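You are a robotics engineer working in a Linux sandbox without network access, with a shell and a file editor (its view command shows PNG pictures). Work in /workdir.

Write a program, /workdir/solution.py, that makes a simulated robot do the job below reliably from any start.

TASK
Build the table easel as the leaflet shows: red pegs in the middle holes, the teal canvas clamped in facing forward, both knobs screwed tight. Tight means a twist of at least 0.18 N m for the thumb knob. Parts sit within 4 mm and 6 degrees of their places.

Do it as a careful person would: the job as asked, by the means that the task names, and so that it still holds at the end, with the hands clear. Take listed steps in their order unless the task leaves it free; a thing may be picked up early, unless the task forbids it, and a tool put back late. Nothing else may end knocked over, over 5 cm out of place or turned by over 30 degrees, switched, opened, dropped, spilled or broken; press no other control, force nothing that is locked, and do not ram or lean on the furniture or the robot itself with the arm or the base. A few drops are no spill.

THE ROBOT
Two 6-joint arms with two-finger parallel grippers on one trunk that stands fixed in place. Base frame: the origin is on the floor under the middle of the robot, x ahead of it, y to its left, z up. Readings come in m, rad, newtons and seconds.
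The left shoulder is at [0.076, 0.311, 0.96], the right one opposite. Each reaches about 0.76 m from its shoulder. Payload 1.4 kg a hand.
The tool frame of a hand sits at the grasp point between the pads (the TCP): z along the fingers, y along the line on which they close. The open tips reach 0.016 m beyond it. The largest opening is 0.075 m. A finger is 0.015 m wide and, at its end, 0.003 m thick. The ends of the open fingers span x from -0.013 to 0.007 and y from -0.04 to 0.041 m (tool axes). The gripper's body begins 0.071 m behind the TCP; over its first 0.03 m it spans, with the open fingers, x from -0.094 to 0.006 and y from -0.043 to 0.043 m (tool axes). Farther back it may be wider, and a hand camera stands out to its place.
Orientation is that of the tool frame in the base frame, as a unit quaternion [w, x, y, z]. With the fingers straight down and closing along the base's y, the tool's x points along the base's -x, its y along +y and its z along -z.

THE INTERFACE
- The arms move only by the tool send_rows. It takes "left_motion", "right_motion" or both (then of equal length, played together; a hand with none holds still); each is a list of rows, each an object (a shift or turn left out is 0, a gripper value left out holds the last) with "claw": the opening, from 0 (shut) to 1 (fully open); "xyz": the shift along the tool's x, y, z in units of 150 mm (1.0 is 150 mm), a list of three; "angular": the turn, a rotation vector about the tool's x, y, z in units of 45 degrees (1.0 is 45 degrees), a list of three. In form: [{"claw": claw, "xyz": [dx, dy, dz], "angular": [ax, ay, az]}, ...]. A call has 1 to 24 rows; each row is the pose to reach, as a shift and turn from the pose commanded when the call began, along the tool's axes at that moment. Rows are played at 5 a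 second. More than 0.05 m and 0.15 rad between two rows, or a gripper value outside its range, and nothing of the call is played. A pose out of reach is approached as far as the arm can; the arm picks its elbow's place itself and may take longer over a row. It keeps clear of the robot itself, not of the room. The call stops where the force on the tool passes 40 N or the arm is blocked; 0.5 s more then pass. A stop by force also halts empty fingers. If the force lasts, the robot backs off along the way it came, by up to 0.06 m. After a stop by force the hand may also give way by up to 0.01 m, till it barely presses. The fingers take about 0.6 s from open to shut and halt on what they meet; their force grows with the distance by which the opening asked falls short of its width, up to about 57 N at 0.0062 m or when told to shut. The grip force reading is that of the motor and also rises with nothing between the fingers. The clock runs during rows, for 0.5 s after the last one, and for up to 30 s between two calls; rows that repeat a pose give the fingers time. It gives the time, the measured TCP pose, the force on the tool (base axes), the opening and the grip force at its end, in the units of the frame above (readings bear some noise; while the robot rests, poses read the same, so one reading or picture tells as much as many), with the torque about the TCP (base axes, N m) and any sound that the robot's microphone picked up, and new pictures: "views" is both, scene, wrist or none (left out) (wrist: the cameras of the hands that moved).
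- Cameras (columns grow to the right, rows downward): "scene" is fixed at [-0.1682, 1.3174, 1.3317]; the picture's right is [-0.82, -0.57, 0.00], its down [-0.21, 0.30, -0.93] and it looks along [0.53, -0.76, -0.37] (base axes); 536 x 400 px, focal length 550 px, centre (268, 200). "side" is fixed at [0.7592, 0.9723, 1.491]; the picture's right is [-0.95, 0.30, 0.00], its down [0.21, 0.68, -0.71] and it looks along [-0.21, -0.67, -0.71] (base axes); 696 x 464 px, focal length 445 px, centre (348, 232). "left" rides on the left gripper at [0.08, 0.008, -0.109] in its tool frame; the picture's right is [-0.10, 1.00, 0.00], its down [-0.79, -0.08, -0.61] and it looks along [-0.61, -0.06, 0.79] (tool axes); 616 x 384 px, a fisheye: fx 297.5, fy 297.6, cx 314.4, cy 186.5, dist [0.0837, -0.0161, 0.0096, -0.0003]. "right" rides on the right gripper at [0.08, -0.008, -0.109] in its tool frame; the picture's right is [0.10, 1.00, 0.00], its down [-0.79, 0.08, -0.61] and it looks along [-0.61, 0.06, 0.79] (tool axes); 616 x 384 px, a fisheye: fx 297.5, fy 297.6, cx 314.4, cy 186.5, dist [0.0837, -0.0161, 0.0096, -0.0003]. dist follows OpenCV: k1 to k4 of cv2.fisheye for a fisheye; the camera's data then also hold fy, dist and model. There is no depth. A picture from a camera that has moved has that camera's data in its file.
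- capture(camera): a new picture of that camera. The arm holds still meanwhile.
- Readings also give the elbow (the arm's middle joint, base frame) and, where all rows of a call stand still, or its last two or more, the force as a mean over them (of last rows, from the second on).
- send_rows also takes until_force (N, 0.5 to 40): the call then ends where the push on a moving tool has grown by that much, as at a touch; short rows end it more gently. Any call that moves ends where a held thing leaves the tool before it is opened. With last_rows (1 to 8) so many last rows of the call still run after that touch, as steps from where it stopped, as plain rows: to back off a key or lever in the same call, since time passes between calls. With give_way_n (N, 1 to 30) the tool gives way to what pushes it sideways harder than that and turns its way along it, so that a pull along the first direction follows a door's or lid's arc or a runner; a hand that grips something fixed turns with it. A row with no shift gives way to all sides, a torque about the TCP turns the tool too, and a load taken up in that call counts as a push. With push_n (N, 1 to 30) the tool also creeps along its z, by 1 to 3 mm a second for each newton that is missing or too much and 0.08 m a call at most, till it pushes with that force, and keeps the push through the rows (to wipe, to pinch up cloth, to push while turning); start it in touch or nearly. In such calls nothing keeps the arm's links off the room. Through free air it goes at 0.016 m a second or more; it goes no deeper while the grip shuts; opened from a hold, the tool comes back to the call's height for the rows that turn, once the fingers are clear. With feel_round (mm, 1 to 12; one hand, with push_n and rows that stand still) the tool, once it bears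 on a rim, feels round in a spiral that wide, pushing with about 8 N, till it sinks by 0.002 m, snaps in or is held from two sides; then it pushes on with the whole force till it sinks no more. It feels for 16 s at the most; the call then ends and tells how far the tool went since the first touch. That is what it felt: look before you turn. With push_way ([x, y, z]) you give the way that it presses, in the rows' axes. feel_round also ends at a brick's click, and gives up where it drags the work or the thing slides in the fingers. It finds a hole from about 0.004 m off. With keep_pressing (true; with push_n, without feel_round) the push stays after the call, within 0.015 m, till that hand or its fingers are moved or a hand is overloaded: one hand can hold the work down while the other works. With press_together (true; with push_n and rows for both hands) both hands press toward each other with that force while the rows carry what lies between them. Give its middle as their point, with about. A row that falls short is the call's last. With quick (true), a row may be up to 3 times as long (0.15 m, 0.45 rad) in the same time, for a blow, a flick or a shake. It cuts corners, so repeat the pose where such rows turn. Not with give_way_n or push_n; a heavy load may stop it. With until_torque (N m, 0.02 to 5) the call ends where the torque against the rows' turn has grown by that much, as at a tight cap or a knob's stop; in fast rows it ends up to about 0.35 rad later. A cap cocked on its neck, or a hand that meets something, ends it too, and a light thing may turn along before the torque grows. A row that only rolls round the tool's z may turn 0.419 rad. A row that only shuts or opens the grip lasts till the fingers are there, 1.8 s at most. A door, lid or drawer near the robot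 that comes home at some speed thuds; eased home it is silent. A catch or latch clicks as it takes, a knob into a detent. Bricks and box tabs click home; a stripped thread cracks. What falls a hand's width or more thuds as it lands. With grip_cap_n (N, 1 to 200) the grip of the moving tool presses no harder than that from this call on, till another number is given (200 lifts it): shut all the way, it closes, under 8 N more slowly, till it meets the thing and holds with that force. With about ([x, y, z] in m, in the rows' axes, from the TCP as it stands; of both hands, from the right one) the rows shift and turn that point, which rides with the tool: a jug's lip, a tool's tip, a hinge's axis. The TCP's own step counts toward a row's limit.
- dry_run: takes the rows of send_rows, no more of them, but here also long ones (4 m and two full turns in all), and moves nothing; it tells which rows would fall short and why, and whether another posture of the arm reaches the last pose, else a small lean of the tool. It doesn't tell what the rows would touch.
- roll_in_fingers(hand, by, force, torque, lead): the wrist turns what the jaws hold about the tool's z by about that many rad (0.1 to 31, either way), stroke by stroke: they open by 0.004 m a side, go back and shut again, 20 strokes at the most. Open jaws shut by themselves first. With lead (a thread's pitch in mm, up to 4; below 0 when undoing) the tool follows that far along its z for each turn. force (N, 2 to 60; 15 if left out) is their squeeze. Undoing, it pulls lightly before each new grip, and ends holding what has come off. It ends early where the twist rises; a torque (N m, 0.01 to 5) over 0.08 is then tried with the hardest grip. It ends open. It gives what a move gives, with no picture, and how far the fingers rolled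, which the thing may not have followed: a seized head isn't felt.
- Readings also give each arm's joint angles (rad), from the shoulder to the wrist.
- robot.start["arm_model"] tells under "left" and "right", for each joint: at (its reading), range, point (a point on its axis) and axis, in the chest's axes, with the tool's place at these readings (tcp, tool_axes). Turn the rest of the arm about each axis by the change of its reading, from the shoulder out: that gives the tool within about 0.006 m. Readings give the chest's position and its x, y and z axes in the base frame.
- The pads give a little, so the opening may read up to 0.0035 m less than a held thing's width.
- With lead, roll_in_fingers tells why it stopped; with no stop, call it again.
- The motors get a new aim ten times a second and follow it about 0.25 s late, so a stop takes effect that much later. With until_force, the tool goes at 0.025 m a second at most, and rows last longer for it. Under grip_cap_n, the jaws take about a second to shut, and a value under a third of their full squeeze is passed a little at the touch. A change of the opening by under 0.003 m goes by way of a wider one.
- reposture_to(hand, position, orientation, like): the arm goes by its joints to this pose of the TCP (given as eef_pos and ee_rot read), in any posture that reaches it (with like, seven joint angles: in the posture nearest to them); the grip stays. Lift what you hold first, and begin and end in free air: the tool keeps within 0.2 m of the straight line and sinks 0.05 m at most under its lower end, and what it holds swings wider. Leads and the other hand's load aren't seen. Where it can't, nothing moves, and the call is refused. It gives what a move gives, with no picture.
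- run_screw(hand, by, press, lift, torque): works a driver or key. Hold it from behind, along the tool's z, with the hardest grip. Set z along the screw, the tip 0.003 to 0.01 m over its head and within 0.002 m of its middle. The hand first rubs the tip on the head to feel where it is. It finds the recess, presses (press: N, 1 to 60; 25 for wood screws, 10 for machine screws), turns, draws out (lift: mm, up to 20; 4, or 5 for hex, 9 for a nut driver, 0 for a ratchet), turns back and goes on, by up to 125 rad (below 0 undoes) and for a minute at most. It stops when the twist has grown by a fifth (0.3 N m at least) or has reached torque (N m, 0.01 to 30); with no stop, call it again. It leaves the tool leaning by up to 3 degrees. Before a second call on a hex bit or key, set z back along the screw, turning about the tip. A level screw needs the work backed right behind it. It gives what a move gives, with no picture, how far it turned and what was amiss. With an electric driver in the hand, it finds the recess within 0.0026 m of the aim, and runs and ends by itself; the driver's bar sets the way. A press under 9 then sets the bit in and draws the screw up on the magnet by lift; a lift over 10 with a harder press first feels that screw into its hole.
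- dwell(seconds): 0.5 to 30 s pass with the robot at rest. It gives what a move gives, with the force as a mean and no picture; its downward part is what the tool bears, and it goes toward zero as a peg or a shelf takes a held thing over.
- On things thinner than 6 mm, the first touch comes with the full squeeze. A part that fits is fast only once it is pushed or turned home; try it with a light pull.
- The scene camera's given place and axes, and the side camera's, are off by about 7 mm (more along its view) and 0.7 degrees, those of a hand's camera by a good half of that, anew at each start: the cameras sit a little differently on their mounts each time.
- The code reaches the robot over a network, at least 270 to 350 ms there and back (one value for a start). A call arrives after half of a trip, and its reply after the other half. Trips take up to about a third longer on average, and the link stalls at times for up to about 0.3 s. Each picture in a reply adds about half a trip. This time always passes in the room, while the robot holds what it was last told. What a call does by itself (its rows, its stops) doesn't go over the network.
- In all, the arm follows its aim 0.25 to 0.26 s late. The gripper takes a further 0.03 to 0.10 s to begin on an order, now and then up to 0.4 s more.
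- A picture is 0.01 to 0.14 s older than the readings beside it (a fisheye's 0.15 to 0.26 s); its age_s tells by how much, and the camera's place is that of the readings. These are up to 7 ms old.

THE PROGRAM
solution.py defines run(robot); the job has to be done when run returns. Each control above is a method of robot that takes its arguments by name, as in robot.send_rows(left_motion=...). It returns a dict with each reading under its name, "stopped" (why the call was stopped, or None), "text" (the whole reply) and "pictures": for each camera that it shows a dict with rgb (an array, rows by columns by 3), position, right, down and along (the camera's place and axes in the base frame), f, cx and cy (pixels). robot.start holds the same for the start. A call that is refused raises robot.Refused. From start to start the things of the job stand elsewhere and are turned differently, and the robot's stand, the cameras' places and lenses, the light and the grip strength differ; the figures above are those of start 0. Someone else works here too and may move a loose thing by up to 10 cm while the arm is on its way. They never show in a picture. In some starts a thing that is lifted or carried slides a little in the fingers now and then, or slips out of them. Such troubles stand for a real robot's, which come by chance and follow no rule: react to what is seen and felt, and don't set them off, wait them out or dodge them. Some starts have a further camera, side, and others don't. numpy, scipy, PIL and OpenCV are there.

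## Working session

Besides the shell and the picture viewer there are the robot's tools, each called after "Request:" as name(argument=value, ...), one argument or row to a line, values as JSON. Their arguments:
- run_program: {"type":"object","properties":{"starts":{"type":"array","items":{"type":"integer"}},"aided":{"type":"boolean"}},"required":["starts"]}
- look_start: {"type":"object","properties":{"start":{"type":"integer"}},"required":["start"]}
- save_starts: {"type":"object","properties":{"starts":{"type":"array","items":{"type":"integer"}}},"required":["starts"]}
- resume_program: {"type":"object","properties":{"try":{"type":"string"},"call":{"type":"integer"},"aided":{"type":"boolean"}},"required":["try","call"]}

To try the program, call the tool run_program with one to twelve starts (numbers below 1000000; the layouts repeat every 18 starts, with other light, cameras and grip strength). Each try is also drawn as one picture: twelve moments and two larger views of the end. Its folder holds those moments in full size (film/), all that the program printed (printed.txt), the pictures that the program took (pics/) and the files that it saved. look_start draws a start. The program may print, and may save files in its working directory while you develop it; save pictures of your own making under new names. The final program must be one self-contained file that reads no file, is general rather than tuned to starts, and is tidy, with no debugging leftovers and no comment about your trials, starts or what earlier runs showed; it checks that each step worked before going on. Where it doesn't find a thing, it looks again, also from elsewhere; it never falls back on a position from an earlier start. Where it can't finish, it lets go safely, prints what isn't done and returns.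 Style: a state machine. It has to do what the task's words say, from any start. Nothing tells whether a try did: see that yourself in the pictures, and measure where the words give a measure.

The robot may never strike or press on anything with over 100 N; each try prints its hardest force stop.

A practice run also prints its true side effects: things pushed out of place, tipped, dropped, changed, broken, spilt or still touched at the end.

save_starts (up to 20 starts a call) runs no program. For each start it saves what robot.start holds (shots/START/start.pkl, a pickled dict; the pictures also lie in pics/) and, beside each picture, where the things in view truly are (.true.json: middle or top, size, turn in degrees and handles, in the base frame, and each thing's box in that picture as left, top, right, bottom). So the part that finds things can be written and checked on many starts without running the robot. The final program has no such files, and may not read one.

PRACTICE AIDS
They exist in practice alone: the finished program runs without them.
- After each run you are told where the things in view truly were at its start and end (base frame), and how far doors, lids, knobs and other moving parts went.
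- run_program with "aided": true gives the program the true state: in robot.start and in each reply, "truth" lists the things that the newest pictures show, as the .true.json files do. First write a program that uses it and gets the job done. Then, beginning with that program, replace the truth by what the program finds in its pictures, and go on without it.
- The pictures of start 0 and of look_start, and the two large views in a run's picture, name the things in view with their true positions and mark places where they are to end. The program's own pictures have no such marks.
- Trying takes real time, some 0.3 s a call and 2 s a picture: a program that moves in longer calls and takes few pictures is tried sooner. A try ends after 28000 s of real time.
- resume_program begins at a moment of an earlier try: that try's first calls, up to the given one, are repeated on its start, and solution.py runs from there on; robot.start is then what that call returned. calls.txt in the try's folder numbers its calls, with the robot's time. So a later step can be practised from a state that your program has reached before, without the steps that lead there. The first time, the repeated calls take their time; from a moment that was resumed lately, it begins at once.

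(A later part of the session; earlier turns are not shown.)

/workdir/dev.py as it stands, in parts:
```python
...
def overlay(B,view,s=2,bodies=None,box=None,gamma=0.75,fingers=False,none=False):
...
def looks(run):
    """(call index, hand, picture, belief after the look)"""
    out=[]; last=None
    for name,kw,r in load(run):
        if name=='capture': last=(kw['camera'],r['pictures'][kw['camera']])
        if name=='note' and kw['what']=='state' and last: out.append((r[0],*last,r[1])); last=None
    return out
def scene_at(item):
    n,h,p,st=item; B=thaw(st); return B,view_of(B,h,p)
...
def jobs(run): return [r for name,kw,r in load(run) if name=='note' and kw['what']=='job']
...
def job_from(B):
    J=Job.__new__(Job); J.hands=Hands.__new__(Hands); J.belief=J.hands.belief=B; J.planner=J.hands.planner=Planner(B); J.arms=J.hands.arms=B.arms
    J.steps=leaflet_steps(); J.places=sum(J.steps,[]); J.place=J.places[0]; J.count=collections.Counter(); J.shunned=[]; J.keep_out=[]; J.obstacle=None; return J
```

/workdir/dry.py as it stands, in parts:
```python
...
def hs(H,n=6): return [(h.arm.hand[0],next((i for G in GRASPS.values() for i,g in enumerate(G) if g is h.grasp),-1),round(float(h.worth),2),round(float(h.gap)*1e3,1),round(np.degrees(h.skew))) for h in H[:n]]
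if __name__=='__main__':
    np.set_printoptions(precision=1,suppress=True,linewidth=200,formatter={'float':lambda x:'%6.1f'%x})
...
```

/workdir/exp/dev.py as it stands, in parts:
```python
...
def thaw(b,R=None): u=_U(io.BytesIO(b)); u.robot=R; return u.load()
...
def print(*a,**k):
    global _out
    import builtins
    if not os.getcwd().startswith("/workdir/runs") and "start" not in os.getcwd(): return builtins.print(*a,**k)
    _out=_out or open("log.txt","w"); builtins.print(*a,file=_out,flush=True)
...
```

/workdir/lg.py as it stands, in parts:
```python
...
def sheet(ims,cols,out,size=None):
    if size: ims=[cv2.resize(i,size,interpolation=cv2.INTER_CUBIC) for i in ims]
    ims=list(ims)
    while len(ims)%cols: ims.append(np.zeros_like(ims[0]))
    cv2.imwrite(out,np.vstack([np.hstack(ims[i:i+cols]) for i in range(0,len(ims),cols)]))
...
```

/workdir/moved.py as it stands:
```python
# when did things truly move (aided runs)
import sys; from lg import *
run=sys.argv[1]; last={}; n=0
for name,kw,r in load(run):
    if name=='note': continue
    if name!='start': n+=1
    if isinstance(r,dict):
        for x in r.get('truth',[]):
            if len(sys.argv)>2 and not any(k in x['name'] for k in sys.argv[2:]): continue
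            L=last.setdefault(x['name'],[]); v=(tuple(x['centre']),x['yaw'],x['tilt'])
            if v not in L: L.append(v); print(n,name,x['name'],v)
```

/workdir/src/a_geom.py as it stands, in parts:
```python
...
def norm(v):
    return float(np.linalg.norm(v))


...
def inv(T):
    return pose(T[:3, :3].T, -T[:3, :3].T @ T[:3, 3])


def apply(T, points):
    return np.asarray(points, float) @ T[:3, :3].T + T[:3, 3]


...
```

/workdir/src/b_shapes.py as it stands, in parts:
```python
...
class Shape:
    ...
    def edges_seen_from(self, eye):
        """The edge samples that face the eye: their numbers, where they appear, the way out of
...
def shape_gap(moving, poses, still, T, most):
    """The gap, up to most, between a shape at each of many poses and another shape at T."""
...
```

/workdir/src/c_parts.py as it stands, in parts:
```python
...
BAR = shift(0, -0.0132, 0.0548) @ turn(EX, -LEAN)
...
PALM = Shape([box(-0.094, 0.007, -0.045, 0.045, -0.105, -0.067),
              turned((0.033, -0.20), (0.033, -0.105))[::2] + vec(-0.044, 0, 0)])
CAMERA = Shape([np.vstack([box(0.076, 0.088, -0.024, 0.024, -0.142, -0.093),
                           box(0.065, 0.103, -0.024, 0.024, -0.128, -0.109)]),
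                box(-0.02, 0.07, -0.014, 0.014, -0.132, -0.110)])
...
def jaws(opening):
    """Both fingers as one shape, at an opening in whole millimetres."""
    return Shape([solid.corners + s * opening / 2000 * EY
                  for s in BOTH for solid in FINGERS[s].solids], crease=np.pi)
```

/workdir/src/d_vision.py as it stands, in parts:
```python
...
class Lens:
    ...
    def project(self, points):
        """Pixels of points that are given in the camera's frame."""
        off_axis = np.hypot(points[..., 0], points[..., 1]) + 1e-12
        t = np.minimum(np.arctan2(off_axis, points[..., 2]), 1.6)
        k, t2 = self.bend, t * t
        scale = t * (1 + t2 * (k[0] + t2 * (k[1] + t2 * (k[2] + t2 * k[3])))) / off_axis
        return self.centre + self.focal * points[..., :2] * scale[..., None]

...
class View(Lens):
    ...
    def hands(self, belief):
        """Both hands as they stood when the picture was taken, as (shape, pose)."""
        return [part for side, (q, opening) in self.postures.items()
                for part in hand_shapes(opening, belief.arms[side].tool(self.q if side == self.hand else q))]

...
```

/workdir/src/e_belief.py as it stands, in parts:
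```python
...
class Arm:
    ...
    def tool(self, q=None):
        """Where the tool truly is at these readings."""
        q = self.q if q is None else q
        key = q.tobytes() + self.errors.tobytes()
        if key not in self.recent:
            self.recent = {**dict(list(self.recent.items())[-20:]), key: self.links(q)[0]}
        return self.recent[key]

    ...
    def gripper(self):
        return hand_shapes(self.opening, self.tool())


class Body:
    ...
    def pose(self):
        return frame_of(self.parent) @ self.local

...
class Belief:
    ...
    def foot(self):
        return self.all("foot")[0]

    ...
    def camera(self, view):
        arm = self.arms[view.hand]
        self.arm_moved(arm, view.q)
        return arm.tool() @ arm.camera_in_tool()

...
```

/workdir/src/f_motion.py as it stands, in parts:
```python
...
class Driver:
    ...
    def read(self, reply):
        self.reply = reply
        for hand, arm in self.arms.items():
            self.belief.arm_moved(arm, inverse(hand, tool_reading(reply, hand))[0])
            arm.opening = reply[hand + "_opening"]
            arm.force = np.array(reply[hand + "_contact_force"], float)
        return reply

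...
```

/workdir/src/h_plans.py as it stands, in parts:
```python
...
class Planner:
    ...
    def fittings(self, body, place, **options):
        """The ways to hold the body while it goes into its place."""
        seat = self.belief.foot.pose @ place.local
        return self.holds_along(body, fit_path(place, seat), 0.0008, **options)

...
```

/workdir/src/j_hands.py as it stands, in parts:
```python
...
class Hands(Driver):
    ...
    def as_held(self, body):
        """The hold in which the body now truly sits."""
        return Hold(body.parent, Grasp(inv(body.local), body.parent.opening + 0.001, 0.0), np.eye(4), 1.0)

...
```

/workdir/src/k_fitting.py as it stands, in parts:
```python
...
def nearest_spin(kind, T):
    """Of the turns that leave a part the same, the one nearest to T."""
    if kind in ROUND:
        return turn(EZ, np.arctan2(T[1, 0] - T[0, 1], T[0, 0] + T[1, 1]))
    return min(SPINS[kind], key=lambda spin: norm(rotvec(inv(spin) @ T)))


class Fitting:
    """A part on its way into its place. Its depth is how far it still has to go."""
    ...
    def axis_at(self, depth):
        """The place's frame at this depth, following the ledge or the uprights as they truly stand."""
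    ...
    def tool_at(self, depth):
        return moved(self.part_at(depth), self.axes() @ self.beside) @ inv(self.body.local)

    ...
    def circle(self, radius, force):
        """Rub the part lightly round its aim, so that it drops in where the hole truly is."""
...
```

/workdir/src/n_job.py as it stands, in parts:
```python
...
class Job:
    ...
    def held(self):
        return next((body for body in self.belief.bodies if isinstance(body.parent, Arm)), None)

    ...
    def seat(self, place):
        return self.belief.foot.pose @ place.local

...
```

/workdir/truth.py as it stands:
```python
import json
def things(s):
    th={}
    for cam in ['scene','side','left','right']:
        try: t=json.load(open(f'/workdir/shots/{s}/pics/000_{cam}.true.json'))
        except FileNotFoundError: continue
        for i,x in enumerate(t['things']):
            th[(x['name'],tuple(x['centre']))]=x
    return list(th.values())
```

View /workdir/tmp/a.png

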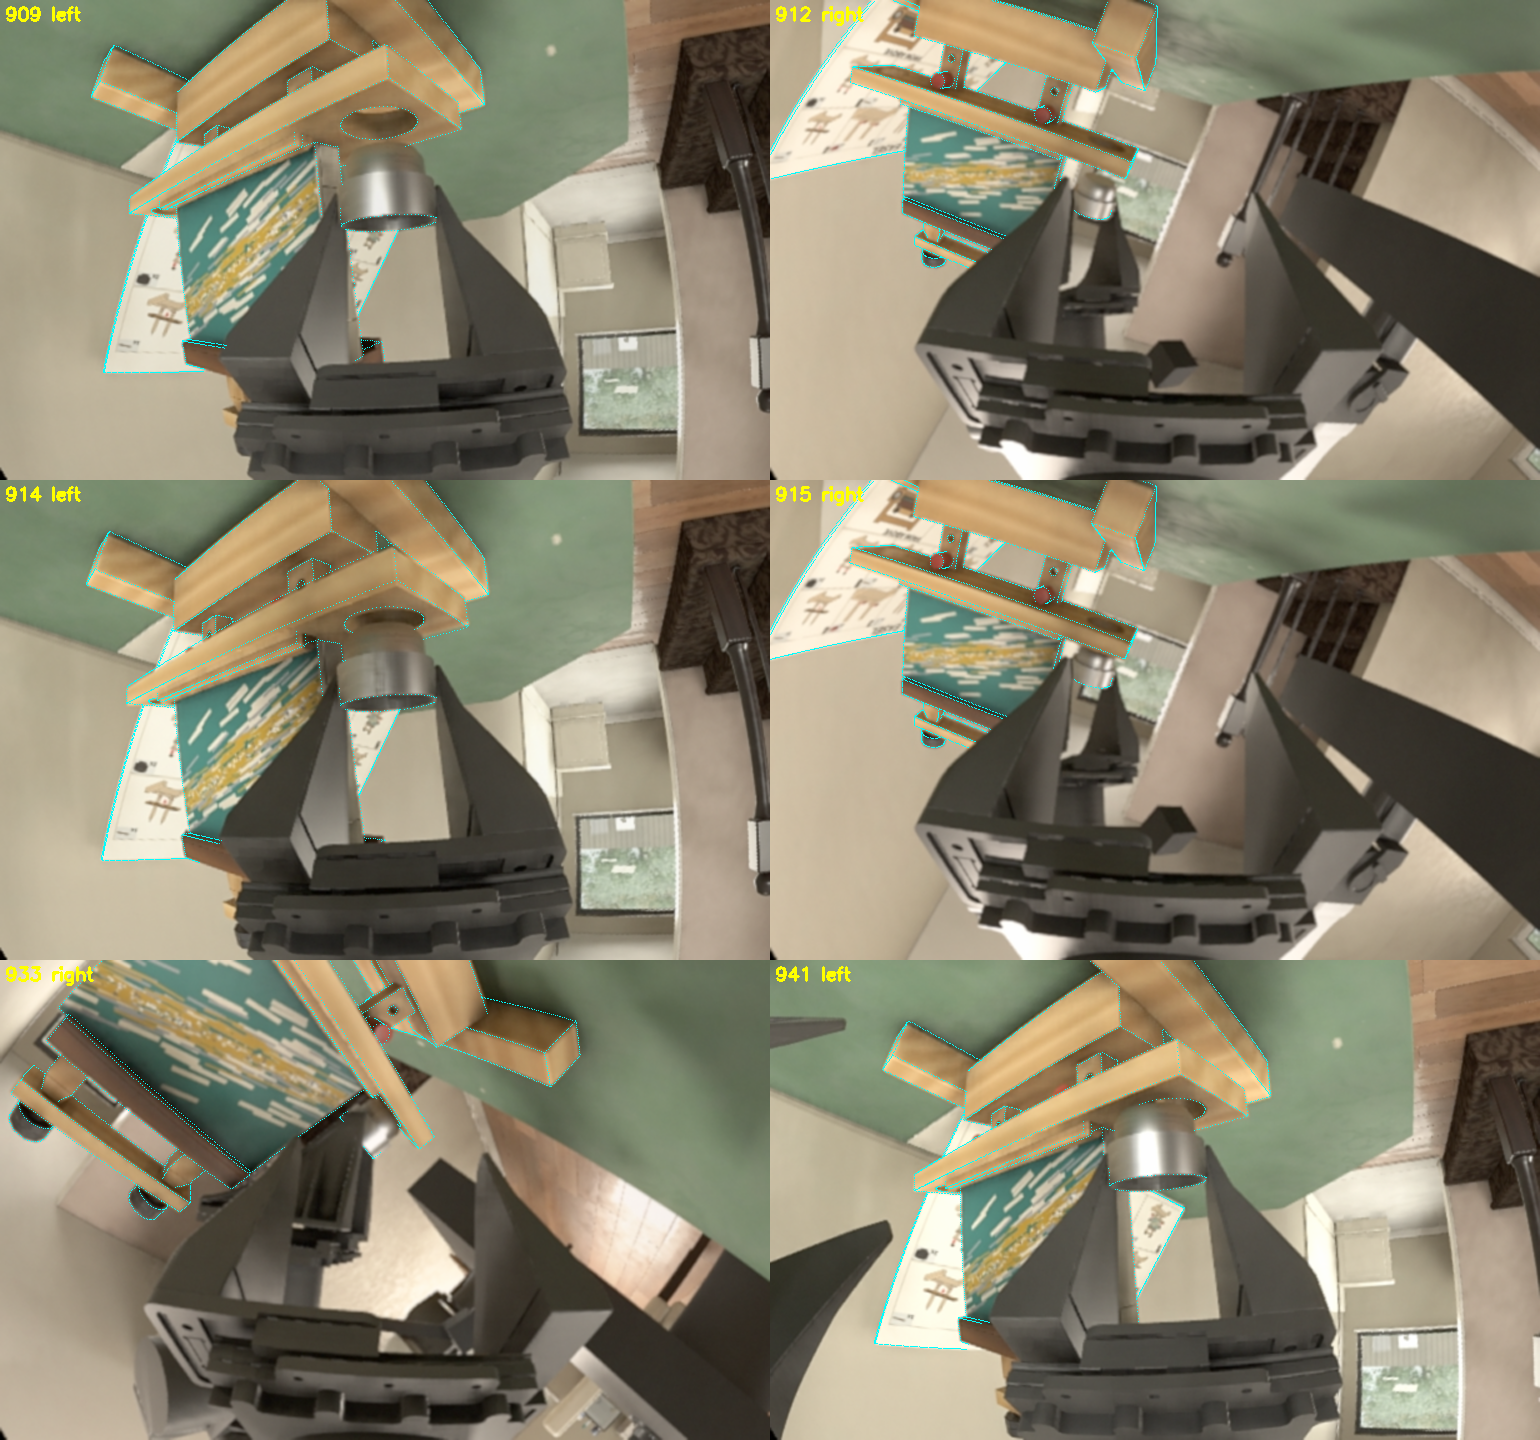

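```bash
cd /workdir; export OMP_NUM_THREADS=1 OPENBLAS_NUM_THREADS=1; cat src/f_motion.py; cat > tmp/c1.py <<'E'
exec(open('dev.py').read())
for s in (119,127,123,124,125):
    run='runs/022_start%d'%s
    for j in jobs(run):
        if j[1]!='FIT': continue
        J=thaw(j[2])
        b=J.held()
        if not b or b.kind!='cup': continue
        f=Fitting(J.hands,b,J.place); f.arm=b.parent
        hs=J.planner.fittings(b,J.place,arms=[f.arm],choices=[J.hands.as_held(b).grasp])
        if not hs: print('none'); continue
        f.spin=hs[0].spin
        T=f.tool_at(0); E=inv(J.belief.foot.pose@BAR)@T
        print(s,j[0],f.arm.hand,'place x %.3f'%J.place.local[0,3],'worth %.2f gap %.1f'%(hs[0].worth,hs[0].gap*1e3),'z',E[:3,2].round(2),'y',E[:3,1].round(2),'x',E[:3,0].round(2),[ (round(h.worth,2),round(h.gap*1e3,1)) for h in hs[:5]])
        for d in (0,0.02):
          print('    ',[(nm,o.kind,round(float(min(shape_gap(sh,f.tool_at(d)[None],o.shape,o.pose,0.05)[0],shape_gap(o.shape,o.pose[None],sh,f.tool_at(d),0.05)[0]))*1e3,1)) for nm,sh in (('jaws',jaws(38)),('palm',PALM),('cam',CAMERA)) for o in J.belief.bodies if o.parent is J.belief.foot and shape_gap(sh,f.tool_at(d)[None],o.shape,o.pose,0.05)[0]<0.02])
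E
python3 tmp/c1.py
```

```text
from e_belief import *

# ---------------------------------------------------------------- keeping clear

FAR = 0.03
TRAVEL_GAP = 0.018
LINK_RADIUS = 0.042


class Trouble(Exception):
    """A step did not work; the text says what was seen or felt."""


class Stopped(Trouble):
    """A move ended early: on a force, on a torque or because the arm was blocked."""


class Unsuited(Trouble):
    """The easel does not stand well for a step."""


def link_balls(places):
    """Centres of balls that cover an arm from its shoulder to its wrist."""
    shares = np.linspace(0, 1, 6)[:, None]
    return np.concatenate([places[..., k, None, :] * (1 - shares) + places[..., k + 1, None, :] * shares
                           for k in (1, 2)] + [places[..., 4:5, :]], -2)


def lowest(shape, poses):
    """How far the shape keeps above the table at each pose."""
    return (poses[:, 2, :3] @ shape.corners.T).min(1) + poses[:, 2, 3] - TABLE_Z


def hand_gaps(poses, opening, obstacles, on_table=False):
    """The least gap, up to FAR, of a hand at each of these poses. With on_table, the fingertips
    may come down to the table."""
    fingers = jaws(round(opening * 1000))
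    gaps = [lowest(PALM, poses), lowest(CAMERA, poses), np.full(len(poses), FAR)]
    tips = lowest(fingers, poses)
    gaps.append(np.where(tips > -0.0015, FAR, tips) if on_table else tips)
    gaps += [shape_gap(shape, poses, still, T, FAR)
             for shape in (fingers, PALM, CAMERA) for still, T in obstacles]
    return np.min(gaps, axis=0)


class Room:
    """What an arm has to keep clear of, with its opening and its load as (shape, pose in the
    tool)."""

    def __init__(self, arm, opening, obstacles, load=None, other=None):
        self.arm, self.opening, self.load = arm, opening, load
        self.obstacles, self.other = list(obstacles), other

    def gaps(self, Q, on_table=False):
        """The least gap, up to FAR, at each of these joint readings. With on_table, the
        fingertips and the load may come down to the table."""
        poses, places, _ = self.arm.links(np.atleast_2d(Q))
        balls, trunk = link_balls(places), [(TRUNK, np.eye(4))]
        gaps = [hand_gaps(poses, self.opening, self.obstacles + trunk, on_table)]
        moving = [(shape, poses) for shape in (jaws(round(self.opening * 1000)), PALM, CAMERA)]
        if self.load:
            shape, where = self.load[0], poses @ self.load[1]
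            moving.append((shape, where))
            gaps += [shape_gap(shape, where, still, T, FAR) for still, T in self.obstacles + trunk]
            gaps += [] if on_table else [lowest(shape, where)]
        for still, T in self.obstacles:
            gaps.append(still.gap(apply(inv(T), balls), FAR + LINK_RADIUS).min(1) - LINK_RADIUS)
        if self.other:
            gaps += self.gaps_to_other_arm(moving, balls)
        return np.min(gaps, axis=0)

    def gaps_to_other_arm(self, moving, balls):
        extra = 0.012
        T, places, _ = self.other.links(self.other.q)
        theirs, reach = link_balls(places), FAR + LINK_RADIUS + extra
        gaps = [np.linalg.norm(balls[:, :, None] - theirs, axis=3).min((1, 2)) - 2 * LINK_RADIUS]
        for shape, where in moving:
            local = (theirs - where[:, None, :3, 3]) @ where[:, :3, :3]
            gaps.append(shape.gap(local, reach).min(1) - LINK_RADIUS)
        for still in (jaws(round(self.other.opening * 1000)), PALM, CAMERA):
            gaps.append(still.gap(apply(inv(T), balls), reach).min(1) - LINK_RADIUS)
            gaps += [shape_gap(shape, where, still, T, FAR + extra) for shape, where in moving]
        return [gap - extra for gap in gaps]

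    def route(self, start, goal, random, patience):
        """Waypoints of a clear way between two postures, or None. Two trees of ways grow from
        the ends; near the ends, the way may be as tight as they are."""
        ends, widening = np.minimum(self.gaps([start, goal]) - 0.002, TRAVEL_GAP), 0.25

        def advance(a, b):
            """How far from a toward b the way is clear."""
            Q = np.linspace(a, b, 2 + int(joint_way(a, b) / 0.010))
            needed = np.minimum(np.minimum(ends[0] + widening * joint_way(Q, start),
                                           ends[1] + widening * joint_way(Q, goal)), TRAVEL_GAP)
            for first in range(1, len(Q), 16):
                tight = np.flatnonzero(self.gaps(Q[first:first + 16]) < needed[first:first + 16])
                if len(tight):
                    return Q[max(first + tight[0] - 2, 0)]
            return b

        if advance(start, goal) is goal:
            return [start, goal]
        trees = [[start]], [[goal]]
        for attempt in range(patience):
            mine, theirs = trees[attempt % 2], trees[1 - attempt % 2]
            widening = 0.25 / (1 + attempt / 40)
            way = mine[random.integers(len(mine)) * (random.random() < 0.7)]
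            via = advance(way[-1], self.waypoint(way[-1], theirs[0][0], attempt, random))
            if joint_way(via, way[-1]) < 0.015:
                continue
            mine.append(way + [via])
            for rest in (theirs[0], min(theirs, key=lambda w: joint_way(w[-1], via)))[len(theirs) == 1:]:
                if advance(via, rest[-1]) is rest[-1]:
                    way = mine[-1] + rest[::-1]
                    way, k = way[::-1] if attempt % 2 else way, 1
                    while k < len(way) - 1:
                        if advance(way[k - 1], way[k + 1]) is way[k + 1]:
                            del way[k]
                        else:
                            k += 1
                    return way
        return None

    def waypoint(self, near, far, attempt, random):
        """A posture worth trying on the way: raised, drawn back, and more random as attempts fail."""
        wild = min(attempt / 60, 1) * random.random()
        q = near + random.uniform(0, 0.6) ** 2 * (far - near) * (random.random() > wild)
        T = forward(self.arm.hand, q + random.normal(0, 0.02 + 0.3 * wild ** 2, 6))
        inward = unit((arm_base(self.arm.hand) - T[:3, 3]) * vec(1, 1, 0))
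        T = moved(T, random.uniform(0, 0.4) ** 2 * EZ + random.uniform(0, 0.33) ** 2 * inward
                  - random.uniform(0, 0.3) ** 2 * T[:3, 2] + random.normal(0, 0.06 * wild, 3))
        return np.clip(inverse(self.arm.hand, T)[0], JOINT_LOW + 0.05, JOINT_HIGH - 0.05)


def joint_way(a, b):
    """About how far the hand's farthest point travels between two postures."""
    return np.linalg.norm((a - b) * vec(0.55, 0.5, 0.4, 0.28, 0.22, 0.14), axis=-1)


# ---------------------------------------------------------------- moving the arms

# How far a joint's command has to lead before friction lets the joint follow.
STICTION = vec(4, 17, 13, 13, 10, 7) * 1e-3
SHAKE = STICTION * vec(1, 1, -1, 1, 1, 1)
STIFFNESS = vec(80, 80, 80, 10, 10, 10)
DROOP = vec(0, 1.5, 3.3, -1, 0, 0) * 1e-3
WEIGHT = {"upright": 0.4, "ledge": 1.1, "canvas": 0.6, "clamp": 0.5, "rail": 0.2}


def tool_reading(reply, hand):
    w, x, y, z = reply[hand + "_ee_rot"]
    return pose(Rotation.from_quat([x, y, z, w]).as_matrix(), reply[hand + "_eef_pos"])


def give(arm, Q, force, point):
    """By how much the commands must lead the joints for a point of the tool to exert this force."""
    T, places, ways = arm.links(Q)
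    levers = (T[..., :3, :] @ np.r_[point, 1])[..., None, :] - places
    return (ways * np.cross(levers, force)).sum(-1) / STIFFNESS


def shaken(Q, strength):
    """These postures with a small shake added, which keeps the joints from sticking."""
    return Q + (strength * (-1) ** np.arange(len(Q)))[:, None] * SHAKE


class Driver:
    """Moves the arms and takes pictures, and keeps the belief's readings up to date."""

    def __init__(self, robot):
        self.robot, start = robot, robot.start
        self.belief = Belief({hand: inv(tool_reading(start, hand)) @ camera_pose(start["pictures"][hand])
                              for hand in HANDS})
        self.arms = self.belief.arms
        self.read(start)
        for hand, arm in self.arms.items():
            arm.command, arm.lens = tool_reading(start, hand), Lens(start["pictures"][hand])
            arm.aim = arm.q

    def other(self, arm):
        return next(a for a in self.arms.values() if a is not arm)

    def read(self, reply):
        self.reply = reply
        for hand, arm in self.arms.items():
            self.belief.arm_moved(arm, inverse(hand, tool_reading(reply, hand))[0])
            arm.opening = reply[hand + "_opening"]
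            arm.force = np.array(reply[hand + "_contact_force"], float)
        return reply

    def picture(self, arm):
        shot = self.robot.capture(camera=arm.hand)["pictures"][arm.hand]
        view = View(self.arms, arm.hand, shot)
        arm.table_colour = view.table_colour
        return view

    def room(self, arm, opening=None):
        """The arm's surroundings as they are believed to be now."""
        held = self.belief.held(arm)
        return Room(arm, arm.opening if opening is None else opening, self.belief.placed(without=[held]),
                    held and (held.shape, held.local), self.other(arm))

    def send(self, arm, poses, opening=None, **options):
        """Command these poses, one per row."""
        for first in range(0, len(poses), 24):
            rows = []
            for T in poses[first:first + 24]:
                step = inv(arm.command) @ T
                rows.append({"xyz": (step[:3, 3] / 0.15).tolist(),
                             "angular": (rotvec(step) / (np.pi / 4)).tolist()})
                if opening is not None:
                    rows[-1]["claw"] = float(np.clip(opening / FULL_OPENING, 0, 1))
            reply = self.read(self.robot.send_rows(**{arm.hand + "_motion": rows}, **options))
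            arm.command = T
            held = self.belief.held(arm)
            if reply["stopped"]:
                self.resume(arm, reply)
            if held and opening is None and arm.opening < 0.004:
                raise Trouble(f"the jaws are empty: the {held.kind} has slipped out")
            if reply["stopped"]:
                raise Stopped(reply["stopped"].split(";")[0])
        return reply

    def resume(self, arm, reply):
        """After a call that ended where it liked, command the pose at which the tool rests."""
        arm.command, arm.aim = tool_reading(reply, arm.hand), arm.q
        try:
            self.read(self.robot.reposture_to(hand=arm.hand, position=list(reply[arm.hand + "_eef_pos"]),
                                              orientation=list(reply[arm.hand + "_ee_rot"])))
        except self.robot.Refused:
            pass

    def play(self, arm, Q, **options):
        """Command these joint readings, one per row; steps that are too long are divided."""
        Q, held = np.array(Q) + arm.bias - DROOP, self.belief.held(arm)
        if held:
            Q += give(arm, Q, WEIGHT.get(held.kind, 0.0) * EZ, apply(held.local, held.shape.middle))
        Q = np.clip(Q, JOINT_LOW - 0.02, JOINT_HIGH + 0.02)
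        poses, last = [], arm.command
        for T in forward(arm.hand, Q):
            distance, angle = apart(last, T)
            n = 1 + int(max(distance / 0.048, angle / 0.145))
            poses += [blend(last, T, (k + 1) / n) for k in range(n)]
            last = T
        return self.send(arm, poses, **options)

    def paced(self, arm, way, speed):
        """Postures along these waypoints, one per row, at up to this speed and gently at the ends."""
        Q = np.vstack([np.linspace(a, b, 2 + int(joint_way(a, b) / 0.004)) for a, b in zip(way, way[1:])])
        T = forward(arm.hand, Q)
        cosines = (np.einsum("nij,nij->n", T[1:, :3, :3], T[:-1, :3, :3]) - 1) / 2
        rows = np.max([np.linalg.norm(np.diff(T[:, :3, 3], axis=0), axis=1) / (0.2 * speed),
                       np.arccos(np.clip(cosines, -1, 1)) / min(0.13, speed),
                       np.abs(np.diff(Q[:, 2])) / np.clip(0.15 * Q[1:, 2], 0.04, 0.2)], axis=0)
        rows = np.r_[0, np.cumsum(rows + 1e-9)]
        n = int(rows[-1] + 2.5)
        steps = np.minimum(np.minimum(np.arange(1, n + 1), np.arange(n, 0, -1)) / 2.5, 1)
        at = np.cumsum(steps) / steps.sum() * rows[-1]
        return np.column_stack([np.interp(at, rows, joint) for joint in Q.T])

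    def follow(self, arm, way, speed, **options):
        """Go along the waypoints, leading each joint by its friction."""
        Q = self.paced(arm, way, speed)
        lead, leads = np.zeros(6), []
        for step in np.diff(np.vstack([way[0], Q]), axis=0):
            lead = np.clip(lead + 4 * step, -0.7 * STICTION, 0.7 * STICTION)
            leads.append(lead)
        arm.aim = way[-1]
        return self.play(arm, np.vstack([Q + leads, Q[-1] + lead]), **options)

    def travel(self, arm, goal, speed=0.2, opening=None, patience=400):
        """Go to a posture along a clear way. If the arm is stopped, it steps back and tries
        once more, slowly."""
        widest = None if opening is None else max(opening, arm.opening)
        for last_try in (False, True):
            way = self.room(arm, opening=widest).route(arm.q, goal, self.belief.random, patience)
            if way is None:
                raise Trouble(f"no clear way for the {arm.hand} arm")
            arm.bias, arm.rests = np.zeros(6), 0
            try:
                self.follow(arm, way, 0.08 if last_try else speed, opening=opening)
                return
            except Stopped:
                Q = np.vstack([way[0], self.paced(arm, way, 0.1)])
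                here = np.argmin(joint_way(Q, arm.q))
                self.follow(arm, [arm.q, *Q[max(here - 4, 0):here + 1][::-1]], 0.08)
                if last_try:
                    raise

    def straight(self, arm, start, goal, count=None):
        """Postures that take the tool along a straight line."""
        count = count or 2 + int(apart(start, goal)[0] / 0.01)
        return arm.solve(np.array([blend(start, goal, s) for s in np.linspace(0, 1, count)]))[0]

    def line(self, arm, goal, speed=0.06, **options):
        return self.follow(arm, self.straight(arm, arm.tool(), goal), speed, **options)

    def glide(self, arm, goal, step=0.002, shake=1.3, push=None, **options):
        """Go straight to the goal in small, shaken steps, so that friction leaves little of a
        miss. push is a force and the point of the tool that is to exert it."""
        start = arm.tool(arm.aim)
        distance, angle = apart(start, goal)
        Q = self.straight(arm, start, goal, 2 + int(max(distance / step, angle / 0.02)))[1:]
        arm.aim, tail = Q[-1], shake * vec(1, 1, 0.9, 0.75, 0.55, 0)
        Q = shaken(np.vstack([Q, np.tile(Q[-1], (6, 1))]), np.r_[np.full(len(Q), shake), tail])
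        return self.play(arm, Q + (give(arm, Q, *push) if push else 0), **options)

    def hover(self, arm, goal, step=0.004):
        """Glide to a goal in free air, and make up from then on for the sag that shows there."""
        self.glide(arm, goal, step)
        arm.rests = min(arm.rests + 1, 4)
        arm.bias = arm.bias + (arm.aim - arm.q) / (arm.rests + 0.7)

    def relax(self, arm):
        """Stop pressing on whatever the tool touches."""
        arm.aim = arm.q
        self.play(arm, [arm.q, arm.q])

    def jaws_to(self, arm, opening, **options):
        return self.send(arm, [arm.command] * 2, opening, **options)
```

```bash
cd /workdir; cat exp/job.py; cat exp/dev.py | head -60
```

```text
def _note(self,state):
    print('==',state.name,self.place.kind,self.places.index(self.place),'call',self.robot.calls,'t %.0f'%self.hands.reply['time_s'],'cpu %.0f'%_time.process_time())
    if state in (State.FETCH,State.ARRANGE,State.SWEEP,State.SEARCH,State.RECOVER,State.CHECK,State.TIGHTEN,State.TIDY,State.CLEAR,State.PUT_DOWN) and not type(self.robot).__name__=='Mock':
        self.robot.note('job',(self.robot.calls,state.name,freeze(self)))
    if STOP(self,state): raise SystemExit
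def _explain(self,e):
    import builtins
    builtins.print('T%d %s %s: %s'%(self.robot.calls,self.place.kind,type(e).__name__,e)) if not type(self.robot).__name__=='Mock' else 0
    if not isinstance(e,Trouble): print(traceback.format_exc())
    else: print('   at',' < '.join('%s:%d'%(f.name,f.lineno) for f in traceback.extract_tb(e.__traceback__)[:0:-1]))
Job.note=_note; Job.explain=_explain
STOP=lambda job,state: False
def main(R):
    J=Job(R)
    try: J.run()
    except SystemExit: pass
    say('end: t %.0f'%J.hands.reply['time_s'],'done',sum(p.done for p in J.places),'of',len(J.places),'cpu %.0f'%_time.process_time(),'rss %.0f'%(__import__('resource').getrusage(0).ru_maxrss/1e3))
import pickle, time as _time, os, traceback
KIND={'easel foot':'foot','easel upright':'upright','stop peg':'peg','palette cup':'cup','easel ledge':'ledge','teal canvas':'canvas','canvas clamp':'clamp','head rail':'rail','thumb knob':'knob','peg block':'peg block','canvas block':'canvas block','easel leaflet':'leaflet'}
def true_pose(x):
    c=x['centre'];y=rad(x['yaw']);k=KIND[x['name']]
    if k=='upright': return flat(c[0],c[1],0.747,y)@turn(EX,-np.pi/2)@shift(0,0,-0.1335)@turn(EZ,np.pi)
    if k=='peg': return flat(*c,y)@turn(EX,rad(x['tilt']))@shift(0,0,0.002)
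    return flat(c[0],c[1],x['foot_top_z'][0],y)
def down(h,p,tilt,roll=0.0,yaw=0.0):
    d=np.array(p)-arm_base(h); a=np.arctan2(d[1],d[0])+rad(yaw)
    return pose(rotation(EZ*a)@rotation(-EY*rad(tilt))@TOOL_DOWN@rotation(EZ*rad(roll)),p)
def run(robot):
    R=Logged(robot)
    np.set_printoptions(precision=1,suppress=True,linewidth=200,formatter={'float':lambda x:'%6.1f'%x})
    try: main(R)
    except Exception as e: print(traceback.format_exc()); say("FAILED",repr(e))
    finally: R.dump()
#STATE
import io
class _P(pickle.Pickler):
    def persistent_id(self,o):
        if isinstance(o,Shape): return next((('shape',k) for k,v in SHAPES.items() if v is o),None)
        if isinstance(o,View): return ('none',0)
        if type(o).__name__=='Logged': return ('robot',0)
        if isinstance(o,type) and o.__name__ in globals() and globals()[o.__name__] is o: return ('class',o.__name__)
class _U(pickle.Unpickler):
    robot=None
    def persistent_load(self,p): return {'shape':lambda:SHAPES[p[1]],'robot':lambda:self.robot,'class':lambda:globals()[p[1]],'none':lambda:None}[p[0]]()
def freeze(o): f=io.BytesIO(); _P(f).dump(o); return f.getvalue()
def thaw(b,R=None): u=_U(io.BytesIO(b)); u.robot=R; return u.load()
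def save_state(R,D,name):
    open('ck_%s.pkl'%name,'wb').write(freeze((R.calls,D))); print('CK',name,'call',R.calls)
def load_state(R,path):
    R.calls,D=thaw(open('/workdir/runs/'+path+'.pkl','rb').read(),R); return D
def show(F): return ' '.join('%s %.2f/%d'%(b.kind[:3],f.quality,f.lines) for b,f in F.items() if f.lines>4)
def delta(A,B_):
    E=inv(A)@B_; return np.r_[E[:3,3]*1e3,np.degrees(rotvec(E))]
def tr(r,name): return [(x['centre'],x['yaw'],x['tilt']) for x in r.get('truth',[]) if KIND[x['name']]==name]
_out=None
def print(*a,**k):
    global _out
    import builtins
    if not os.getcwd().startswith("/workdir/runs") and "start" not in os.getcwd(): return builtins.print(*a,**k)
    _out=_out or open("log.txt","w"); builtins.print(*a,file=_out,flush=True)
def say(*a):
    import builtins; builtins.print(*a); print(*a)
def _seen(self,arm,view,fits):
    self.last_arm=arm
    print('  look',arm.hand[0],self.robot.calls,show(fits)); self.robot.note('state',(self.robot.calls,freeze(self.belief)))
Hands.seen=_seen
```

```bash
cd /workdir; export OMP_NUM_THREADS=1 OPENBLAS_NUM_THREADS=1; cat > tmp/c1.py <<'E'
exec(open('dev.py').read())
import re
for s in (119,127,123,124,125):
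    run='runs/022_start%d'%s
    calls=[int(m) for m in re.findall(r'== FIT cup \d+ call (\d+)',open(run+'/log.txt').read())]
    for c in calls:
        it=[i for i in looks(run) if i[0]>c+1][0]
        B=thaw(it[3]); J=job_from(B); b=J.held()
        if not b: continue
        place=min(J.places[-2:],key=lambda p:norm(J.seat(p)[:3,3]-b.middle))
        f=Fitting(J.hands,b,place); f.arm=b.parent
        f.spin=nearest_spin('cup',inv(f.axis_at(0))@b.pose)
        hs=J.planner.fittings(b,place,arms=[f.arm],choices=[J.hands.as_held(b).grasp])
        T=f.tool_at(0); E=inv(B.foot.pose@BAR)@T
        print(s,it[0],f.arm.hand,'place x %.3f'%place.local[0,3],'z',E[:3,2].round(2),'y',E[:3,1].round(2),'x',E[:3,0].round(2),[ (round(float(h.worth),2),round(float(h.gap)*1e3,1)) for h in hs[:5]])
        for d in (0,0.02):
          print('    ',[(nm,o.kind,round(float(min(shape_gap(sh,f.tool_at(d)[None],o.shape,o.pose,0.05)[0],shape_gap(o.shape,o.pose[None],sh,f.tool_at(d),0.05)[0]))*1e3,1)) for nm,sh in (('jaws',jaws(38)),('palm',PALM),('cam',CAMERA)) for o in B.bodies if o.parent is B.foot and shape_gap(sh,f.tool_at(d)[None],o.shape,o.pose,0.05)[0]<0.02])
E
python3 tmp/c1.py; cat src/b_shapes.py | sed -n 60,152p
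```

```text
119 890 left place x 0.106 z [  -0.5    0.6   -0.7] y [  -0.7   -0.7   -0.1] x [   0.5   -0.4   -0.8] [(0.55, 0.9), (0.21, 1.4)]
     [('jaws', 'ledge', 1.3), ('jaws', 'clamp', 15.4), ('jaws', 'canvas', 12.7), ('palm', 'clamp', 12.3)]
     [('jaws', 'ledge', 15.8), ('jaws', 'clamp', 16.9), ('jaws', 'canvas', 14.8)]
119 965 right place x -0.106 z [   0.4   -0.6   -0.7] y [   0.9    0.5    0.1] x [  -0.3    0.6   -0.7] [(0.77, 3.1), (0.76, 2.8), (0.69, 2.8)]
     [('jaws', 'ledge', 3.1), ('jaws', 'canvas', 6.5), ('palm', 'upright', 8.8), ('palm', 'clamp', 11.2), ('palm', 'rail', 10.1)]
     [('jaws', 'ledge', 17.2), ('jaws', 'canvas', 6.4), ('palm', 'upright', 10.6), ('palm', 'clamp', 16.5), ('palm', 'rail', 2.5), ('palm', 'knob', 12.0)]
127 957 left place x -0.106 z [   0.6   -0.5   -0.7] y [   0.7    0.7    0.1] x [  -0.4    0.5   -0.8] [(0.86, 4.5), (0.85, 4.1), (0.83, 3.9), (0.83, 4.1), (0.82, 4.5)]
     [('jaws', 'ledge', 4.2), ('jaws', 'clamp', 19.9), ('jaws', 'canvas', 8.8), ('palm', 'upright', 10.3), ('palm', 'clamp', 12.2), ('palm', 'rail', 13.8)]
     [('jaws', 'ledge', 18.2), ('jaws', 'clamp', 19.9), ('jaws', 'canvas', 8.2), ('palm', 'upright', 12.4), ('palm', 'rail', 5.1), ('palm', 'knob', 17.6)]
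127 1039 left place x 0.106 z [  -0.6   -0.5   -0.7] y [   0.7   -0.7   -0.1] x [   0.4    0.5   -0.8] [(0.73, 2.9), (0.68, 2.7), (0.49, 2.5)]
     [('jaws', 'ledge', 2.4), ('jaws', 'canvas', 9.7), ('palm', 'upright', 12.3), ('palm', 'clamp', 13.4), ('palm', 'rail', 15.9)]
     [('jaws', 'ledge', 16.9), ('jaws', 'canvas', 8.7), ('palm', 'upright', 13.8), ('palm', 'rail', 6.0), ('palm', 'knob', 19.9)]
123 1015 left place x 0.106 z [  -0.4    0.7   -0.7] y [  -0.9   -0.5   -0.0] x [   0.4   -0.6   -0.8] [(0.72, 2.0), (0.7, 1.8), (0.69, 1.4), (0.67, 1.0), (0.56, 0.8)]
     [('jaws', 'ledge', 1.9), ('jaws', 'clamp', 12.9), ('jaws', 'canvas', 8.1), ('palm', 'upright', 18.8), ('palm', 'clamp', 12.9)]
     [('jaws', 'ledge', 15.0), ('jaws', 'upright', 18.1), ('jaws', 'clamp', 13.9), ('jaws', 'canvas', 9.3), ('palm', 'rail', 19.8)]
123 1220 right place x -0.106 z [   0.6   -0.5   -0.6] y [   0.7    0.7    0.0] x [  -0.4    0.5   -0.8] [(0.95, 6.0)]
     [('jaws', 'ledge', 1.2), ('jaws', 'clamp', 19.4), ('jaws', 'canvas', 7.8), ('palm', 'upright', 12.7), ('palm', 'clamp', 12.6), ('palm', 'rail', 17.7)]
     [('jaws', 'ledge', 16.0), ('jaws', 'clamp', 19.2), ('jaws', 'canvas', 7.1), ('palm', 'upright', 13.3), ('palm', 'rail', 7.6)]
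124 909 left place x -0.106 z [   0.3    0.7   -0.7] y [  -0.9    0.5    0.1] x [  -0.4   -0.6   -0.8] []
     [('jaws', 'ledge', 0.8), ('jaws', 'clamp', 12.2), ('jaws', 'canvas', 7.8), ('palm', 'upright', 17.6), ('palm', 'clamp', 11.0)]
     [('jaws', 'ledge', 14.7), ('jaws', 'upright', 17.8), ('jaws', 'clamp', 13.1), ('jaws', 'canvas', 8.9), ('jaws', 'rail', 18.6), ('palm', 'rail', 18.9)]
124 1017 left place x -0.106 z [   0.6    0.4   -0.7] y [  -0.6    0.8   -0.0] x [  -0.6   -0.4   -0.7] [(0.83, 3.8), (0.83, 3.8), (0.78, 3.8), (0.77, 3.3), (0.77, 2.9)]
     [('jaws', 'ledge', 0.9), ('jaws', 'clamp', 8.6), ('jaws', 'canvas', 11.8), ('palm', 'clamp', 7.9)]
     [('jaws', 'ledge', 15.3), ('jaws', 'clamp', 10.2), ('jaws', 'canvas', 13.7)]
124 1113 left place x 0.106 z [  -0.1    0.0   -1.0] y [  -0.5    0.9    0.1] x [  -0.9   -0.5    0.1] [(0.81, 4.0)]
     [('jaws', 'ledge', 5.3), ('jaws', 'canvas', 10.3), ('palm', 'clamp', 13.1), ('palm', 'canvas', 8.7), ('cam', 'upright', 17.9), ('cam', 'clamp', 3.6), ('cam', 'canvas', 12.1), ('cam', 'rail', 19.1)]
     [('jaws', 'clamp', 14.2), ('jaws', 'canvas', 9.9), ('palm', 'clamp', 13.2), ('palm', 'canvas', 8.5), ('cam', 'upright', 18.0), ('cam', 'clamp', 13.7), ('cam', 'rail', 16.7), ('cam', 'knob', 19.6)]
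125 828 right place x -0.106 z [  -0.0    0.8   -0.6] y [  -1.0   -0.0   -0.0] x [   0.0   -0.6   -0.8] [(0.7, 1.5), (0.67, 1.0)]
     [('jaws', 'ledge', 0.5), ('jaws', 'clamp', 9.0), ('jaws', 'canvas', 6.2), ('palm', 'upright', 18.9), ('palm', 'clamp', 7.0), ('palm', 'canvas', 15.3)]
     [('jaws', 'ledge', 15.2), ('jaws', 'upright', 18.7), ('jaws', 'clamp', 9.4), ('jaws', 'canvas', 7.0), ('palm', 'clamp', 16.2), ('palm', 'rail', 18.3)]
125 938 right place x -0.106 z [   0.2    0.8   -0.6] y [  -1.0    0.3    0.0] x [  -0.2   -0.5   -0.8] [(0.72, 1.9)]
     [('jaws', 'ledge', 0.4), ('jaws', 'clamp', 14.7), ('jaws', 'canvas', 8.5), ('palm', 'clamp', 9.6), ('palm', 'canvas', 19.3)]
     [('jaws', 'ledge', 14.4), ('jaws', 'upright', 19.2), ('jaws', 'clamp', 14.8), ('jaws', 'canvas', 8.3), ('palm', 'clamp', 18.1)]
125 1064 left place x -0.106 z [   0.1    0.7   -0.7] y [  -1.0    0.3    0.1] x [  -0.2   -0.7   -0.7] []
     [('jaws', 'ledge', 1.8), ('jaws', 'upright', 10.5), ('jaws', 'clamp', 2.3), ('jaws', 'canvas', -1.5), ('jaws', 'rail', 13.0), ('jaws', 'knob', 17.4), ('palm', 'upright', 8.3), ('palm', 'clamp', 1.0), ('palm', 'canvas', 10.6)]
     [('jaws', 'ledge', 14.8), ('jaws', 'upright', 7.3), ('jaws', 'clamp', 2.7), ('jaws', 'canvas', -0.8), ('jaws', 'rail', 5.1), ('jaws', 'knob', 11.6), ('palm', 'upright', 9.7), ('palm', 'clamp', 13.7), ('palm', 'rail', 6.3), ('palm', 'knob', 18.6)]
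    radius = radius * 2 / (1 + np.cos(np.pi / sides))
    return np.column_stack([x + radius * np.cos(a), y + radius * np.sin(a), np.full(sides, z)])


def turned(*profile):
    """A solid of revolution about z from (radius, z) pairs."""
    return np.vstack([circle(r, z) for r, z in profile])


def oblong(width, depth, z, x=0.0, y=0.0):
    return np.array([(x + a * width / 2, y + b * depth / 2, z)
                     for a, b in ((-1, -1), (1, -1), (1, 1), (-1, 1))])


class Shape:
    """Convex solids, plus the rims of holes as (outline, normal of the face that they lie in).
    Edges below the level plain_above do not show in pictures."""

    def __init__(self, solids, rims=(), crease=rad(25), plain_above=-1.0):
        self.rims, self.plain_above = rims, plain_above
        self.solids = [Solid(corners) for corners in solids]
        self.corners = np.vstack([s.corners for s in self.solids])
        self.middle = (self.corners.min(0) + self.corners.max(0)) / 2
        self.radius = np.linalg.norm(self.corners - self.middle, axis=1).max()
        lines = [(a, b, n1, n2, n1 @ n2 < np.cos(crease), False)
                 for s in self.solids for a, b, n1, n2 in s.edges]
        for outline, normal in rims:
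            lines += [(a, b, normal, unit(outline.mean(0) - (a + b) / 2), True, True)
                      for a, b in zip(outline, np.roll(outline, -1, 0))]
        rows = []
        for a, b, n1, n2, sharp, rim in lines:
            n = max(1, int(round(norm(b - a) / EDGE_STEP)))
            for s in (np.arange(n) + 0.5) / n:
                rows.append(np.r_[a + s * (b - a), unit(b - a), n1, n2, sharp, rim, norm(b - a) / n])
        rows = np.array(rows)
        self.outer = np.ones(len(rows), bool)
        for face, other in ((rows[:, 6:9], rows[:, 9:12]), (rows[:, 9:12], rows[:, 6:9])):
            inward = face * (face * other).sum(1, keepdims=True) - other
            inward /= np.linalg.norm(inward, axis=1, keepdims=True) + 1e-9
            self.outer &= self.depth(rows[:, 0:3] + 2e-5 * face + 3e-4 * inward) > 0
        self.outer |= rows[:, 13] > 0
        rows = rows[self.outer]
        self.points, self.tangents = rows[:, 0:3], rows[:, 3:6]
        self.normals = rows[:, 6:9], rows[:, 9:12]
        self.sharp, self.rim, self.spacing = rows[:, 12] > 0, rows[:, 13] > 0, rows[:, 14]
        self.lots = np.arange(len(rows)) * 0.6180339887 % 1.0
        self.probes = np.vstack([self.corners, self.points[~self.rim][::3]])
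        self.half = self.corners.max(0) - self.middle

    def depth(self, points):
        return np.min([s.depth(points) for s in self.solids], axis=0)

    def gap(self, points, most):
        """How far the points lie outside the shape, up to most."""
        gaps = np.full(points.shape[:-1], most)
        near = (np.abs(points - self.middle) < self.half + most).all(-1)
        if near.any():
            gaps[near] = np.minimum(self.depth(points[near]), most)
        return gaps

    def hides(self, eye, points, grown=0.0):
        hidden = np.zeros(len(points), bool)
        for solid in self.solids:
            hidden |= solid.hides(eye, points, grown)
        return hidden

    def edges_seen_from(self, eye):
        """The edge samples that face the eye: their numbers, where they appear, the way out of
        the solid there, and whether they lie on its contour."""
        first, second = self.normals
        a, b = (((eye - self.points) * n).sum(1, keepdims=True) for n in self.normals)
        contour = ((a > 0) != (b > 0))[:, 0] & ~self.rim
        k = np.flatnonzero((contour | self.sharp & (a > 0)[:, 0]) & (self.points[:, 2] > self.plain_above))
        first, second, a, b = first[k], second[k], a[k], b[k]
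        outward = np.where(((a > 0) != (b > 0)), first * np.abs(b) + second * np.abs(a), first + second)
        outward /= np.linalg.norm(outward, axis=1, keepdims=True)
        return k, self.points[k], np.where(self.rim[k, None], second, outward), contour[k]


def shape_gap(moving, poses, still, T, most):
    """The gap, up to most, between a shape at each of many poses and another shape at T."""
    gaps = np.full(len(poses), most)
    poses = inv(T) @ poses
    R, p = poses[:, :3, :3], poses[:, :3, 3]
    offset = R @ moving.middle + p - still.middle
    near = (np.abs(offset) < still.half + np.abs(R) @ moving.half + most).all(1)
    near &= (np.abs(offset[:, None] @ R)[:, 0] < moving.half + still.half @ np.abs(R) + most).all(1)
    near = np.flatnonzero(near)
    for first in range(0, len(near), 32):
        k = near[first:first + 32]
        gaps[k] = np.minimum(still.gap(moving.probes @ R[k].transpose(0, 2, 1) + p[k, None], most).min(1),
                             moving.gap((still.probes - p[k, None]) @ R[k], most).min(1))
    return gaps
```

```bash
cd /workdir; export OMP_NUM_THREADS=1 OPENBLAS_NUM_THREADS=1; python3 moved.py runs/022_start124 canvas clamp foot | awk '$1>900 && $1<945'; cat > tmp/c2.py <<'E'
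exec(open('dev.py').read())
def both(run,calls,s=2.5,cols=2,box=None):
    ims=[]
    for it in looks(run):
        if it[0] not in calls: continue
        B,v=scene_at(it)
        im=np.ascontiguousarray(overlay(B,v,s,none=True,gamma=0.55))
        C=B.camera(v); eye=C[:3,3]
        for h,a in B.arms.items():
          for sh,T in a.gripper()+([(PALM,a.tool()),(CAMERA,a.tool())] if h!=it[1] else []):
            k,P,_,_=sh.edges_seen_from(apply(inv(T),eye)); P=apply(T,P)
            Pc=apply(inv(C),P); Pc=Pc[Pc[:,2]>0.01]
            for u in (v.project(Pc)+.5)*s-.5:
                if 0<=u[0]<im.shape[1]-1 and 0<=u[1]<im.shape[0]-1: cv2.circle(im,(int(u[0]),int(u[1])),1,(0,0,255) if h!=it[1] else (0,255,0),-1)
        cv2.putText(im,'%d %s'%(it[0],it[1]),(5,20),0,0.6,(0,255,255),2); ims.append(im)
    sheet(ims,cols,'tmp/a.png')
if __name__=='__main__': both('runs/022_start124',[914,915,933,973],1.5)
E
python3 tmp/c2.py
```

```text
913 send_rows teal canvas ((0.48, 0.349, 0.899), 3.0, 12)
916 send_rows canvas clamp ((0.479, 0.367, 0.951), 2.0, 12)
922 send_rows canvas clamp ((0.479, 0.368, 0.95), 2.0, 12)
924 send_rows canvas clamp ((0.479, 0.367, 0.95), 2.0, 12)
931 send_rows canvas clamp ((0.479, 0.368, 0.95), 3.0, 12)
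934 send_rows canvas clamp ((0.479, 0.368, 0.95), 2.0, 13)
937 send_rows teal canvas ((0.48, 0.35, 0.899), 3.0, 12)
938 capture canvas clamp ((0.479, 0.368, 0.95), 3.0, 13)
940 send_rows easel foot ((0.479, 0.356, 0.769), 2.0, 0)
940 send_rows teal canvas ((0.48, 0.35, 0.898), 2.0, 12)
940 send_rows canvas clamp ((0.479, 0.369, 0.95), 2.0, 13)
943 send_rows teal canvas ((0.48, 0.351, 0.898), 2.0, 13)
943 send_rows canvas clamp ((0.479, 0.37, 0.95), 2.0, 13)
944 send_rows easel foot ((0.479, 0.357, 0.769), 2.0, 0)
```

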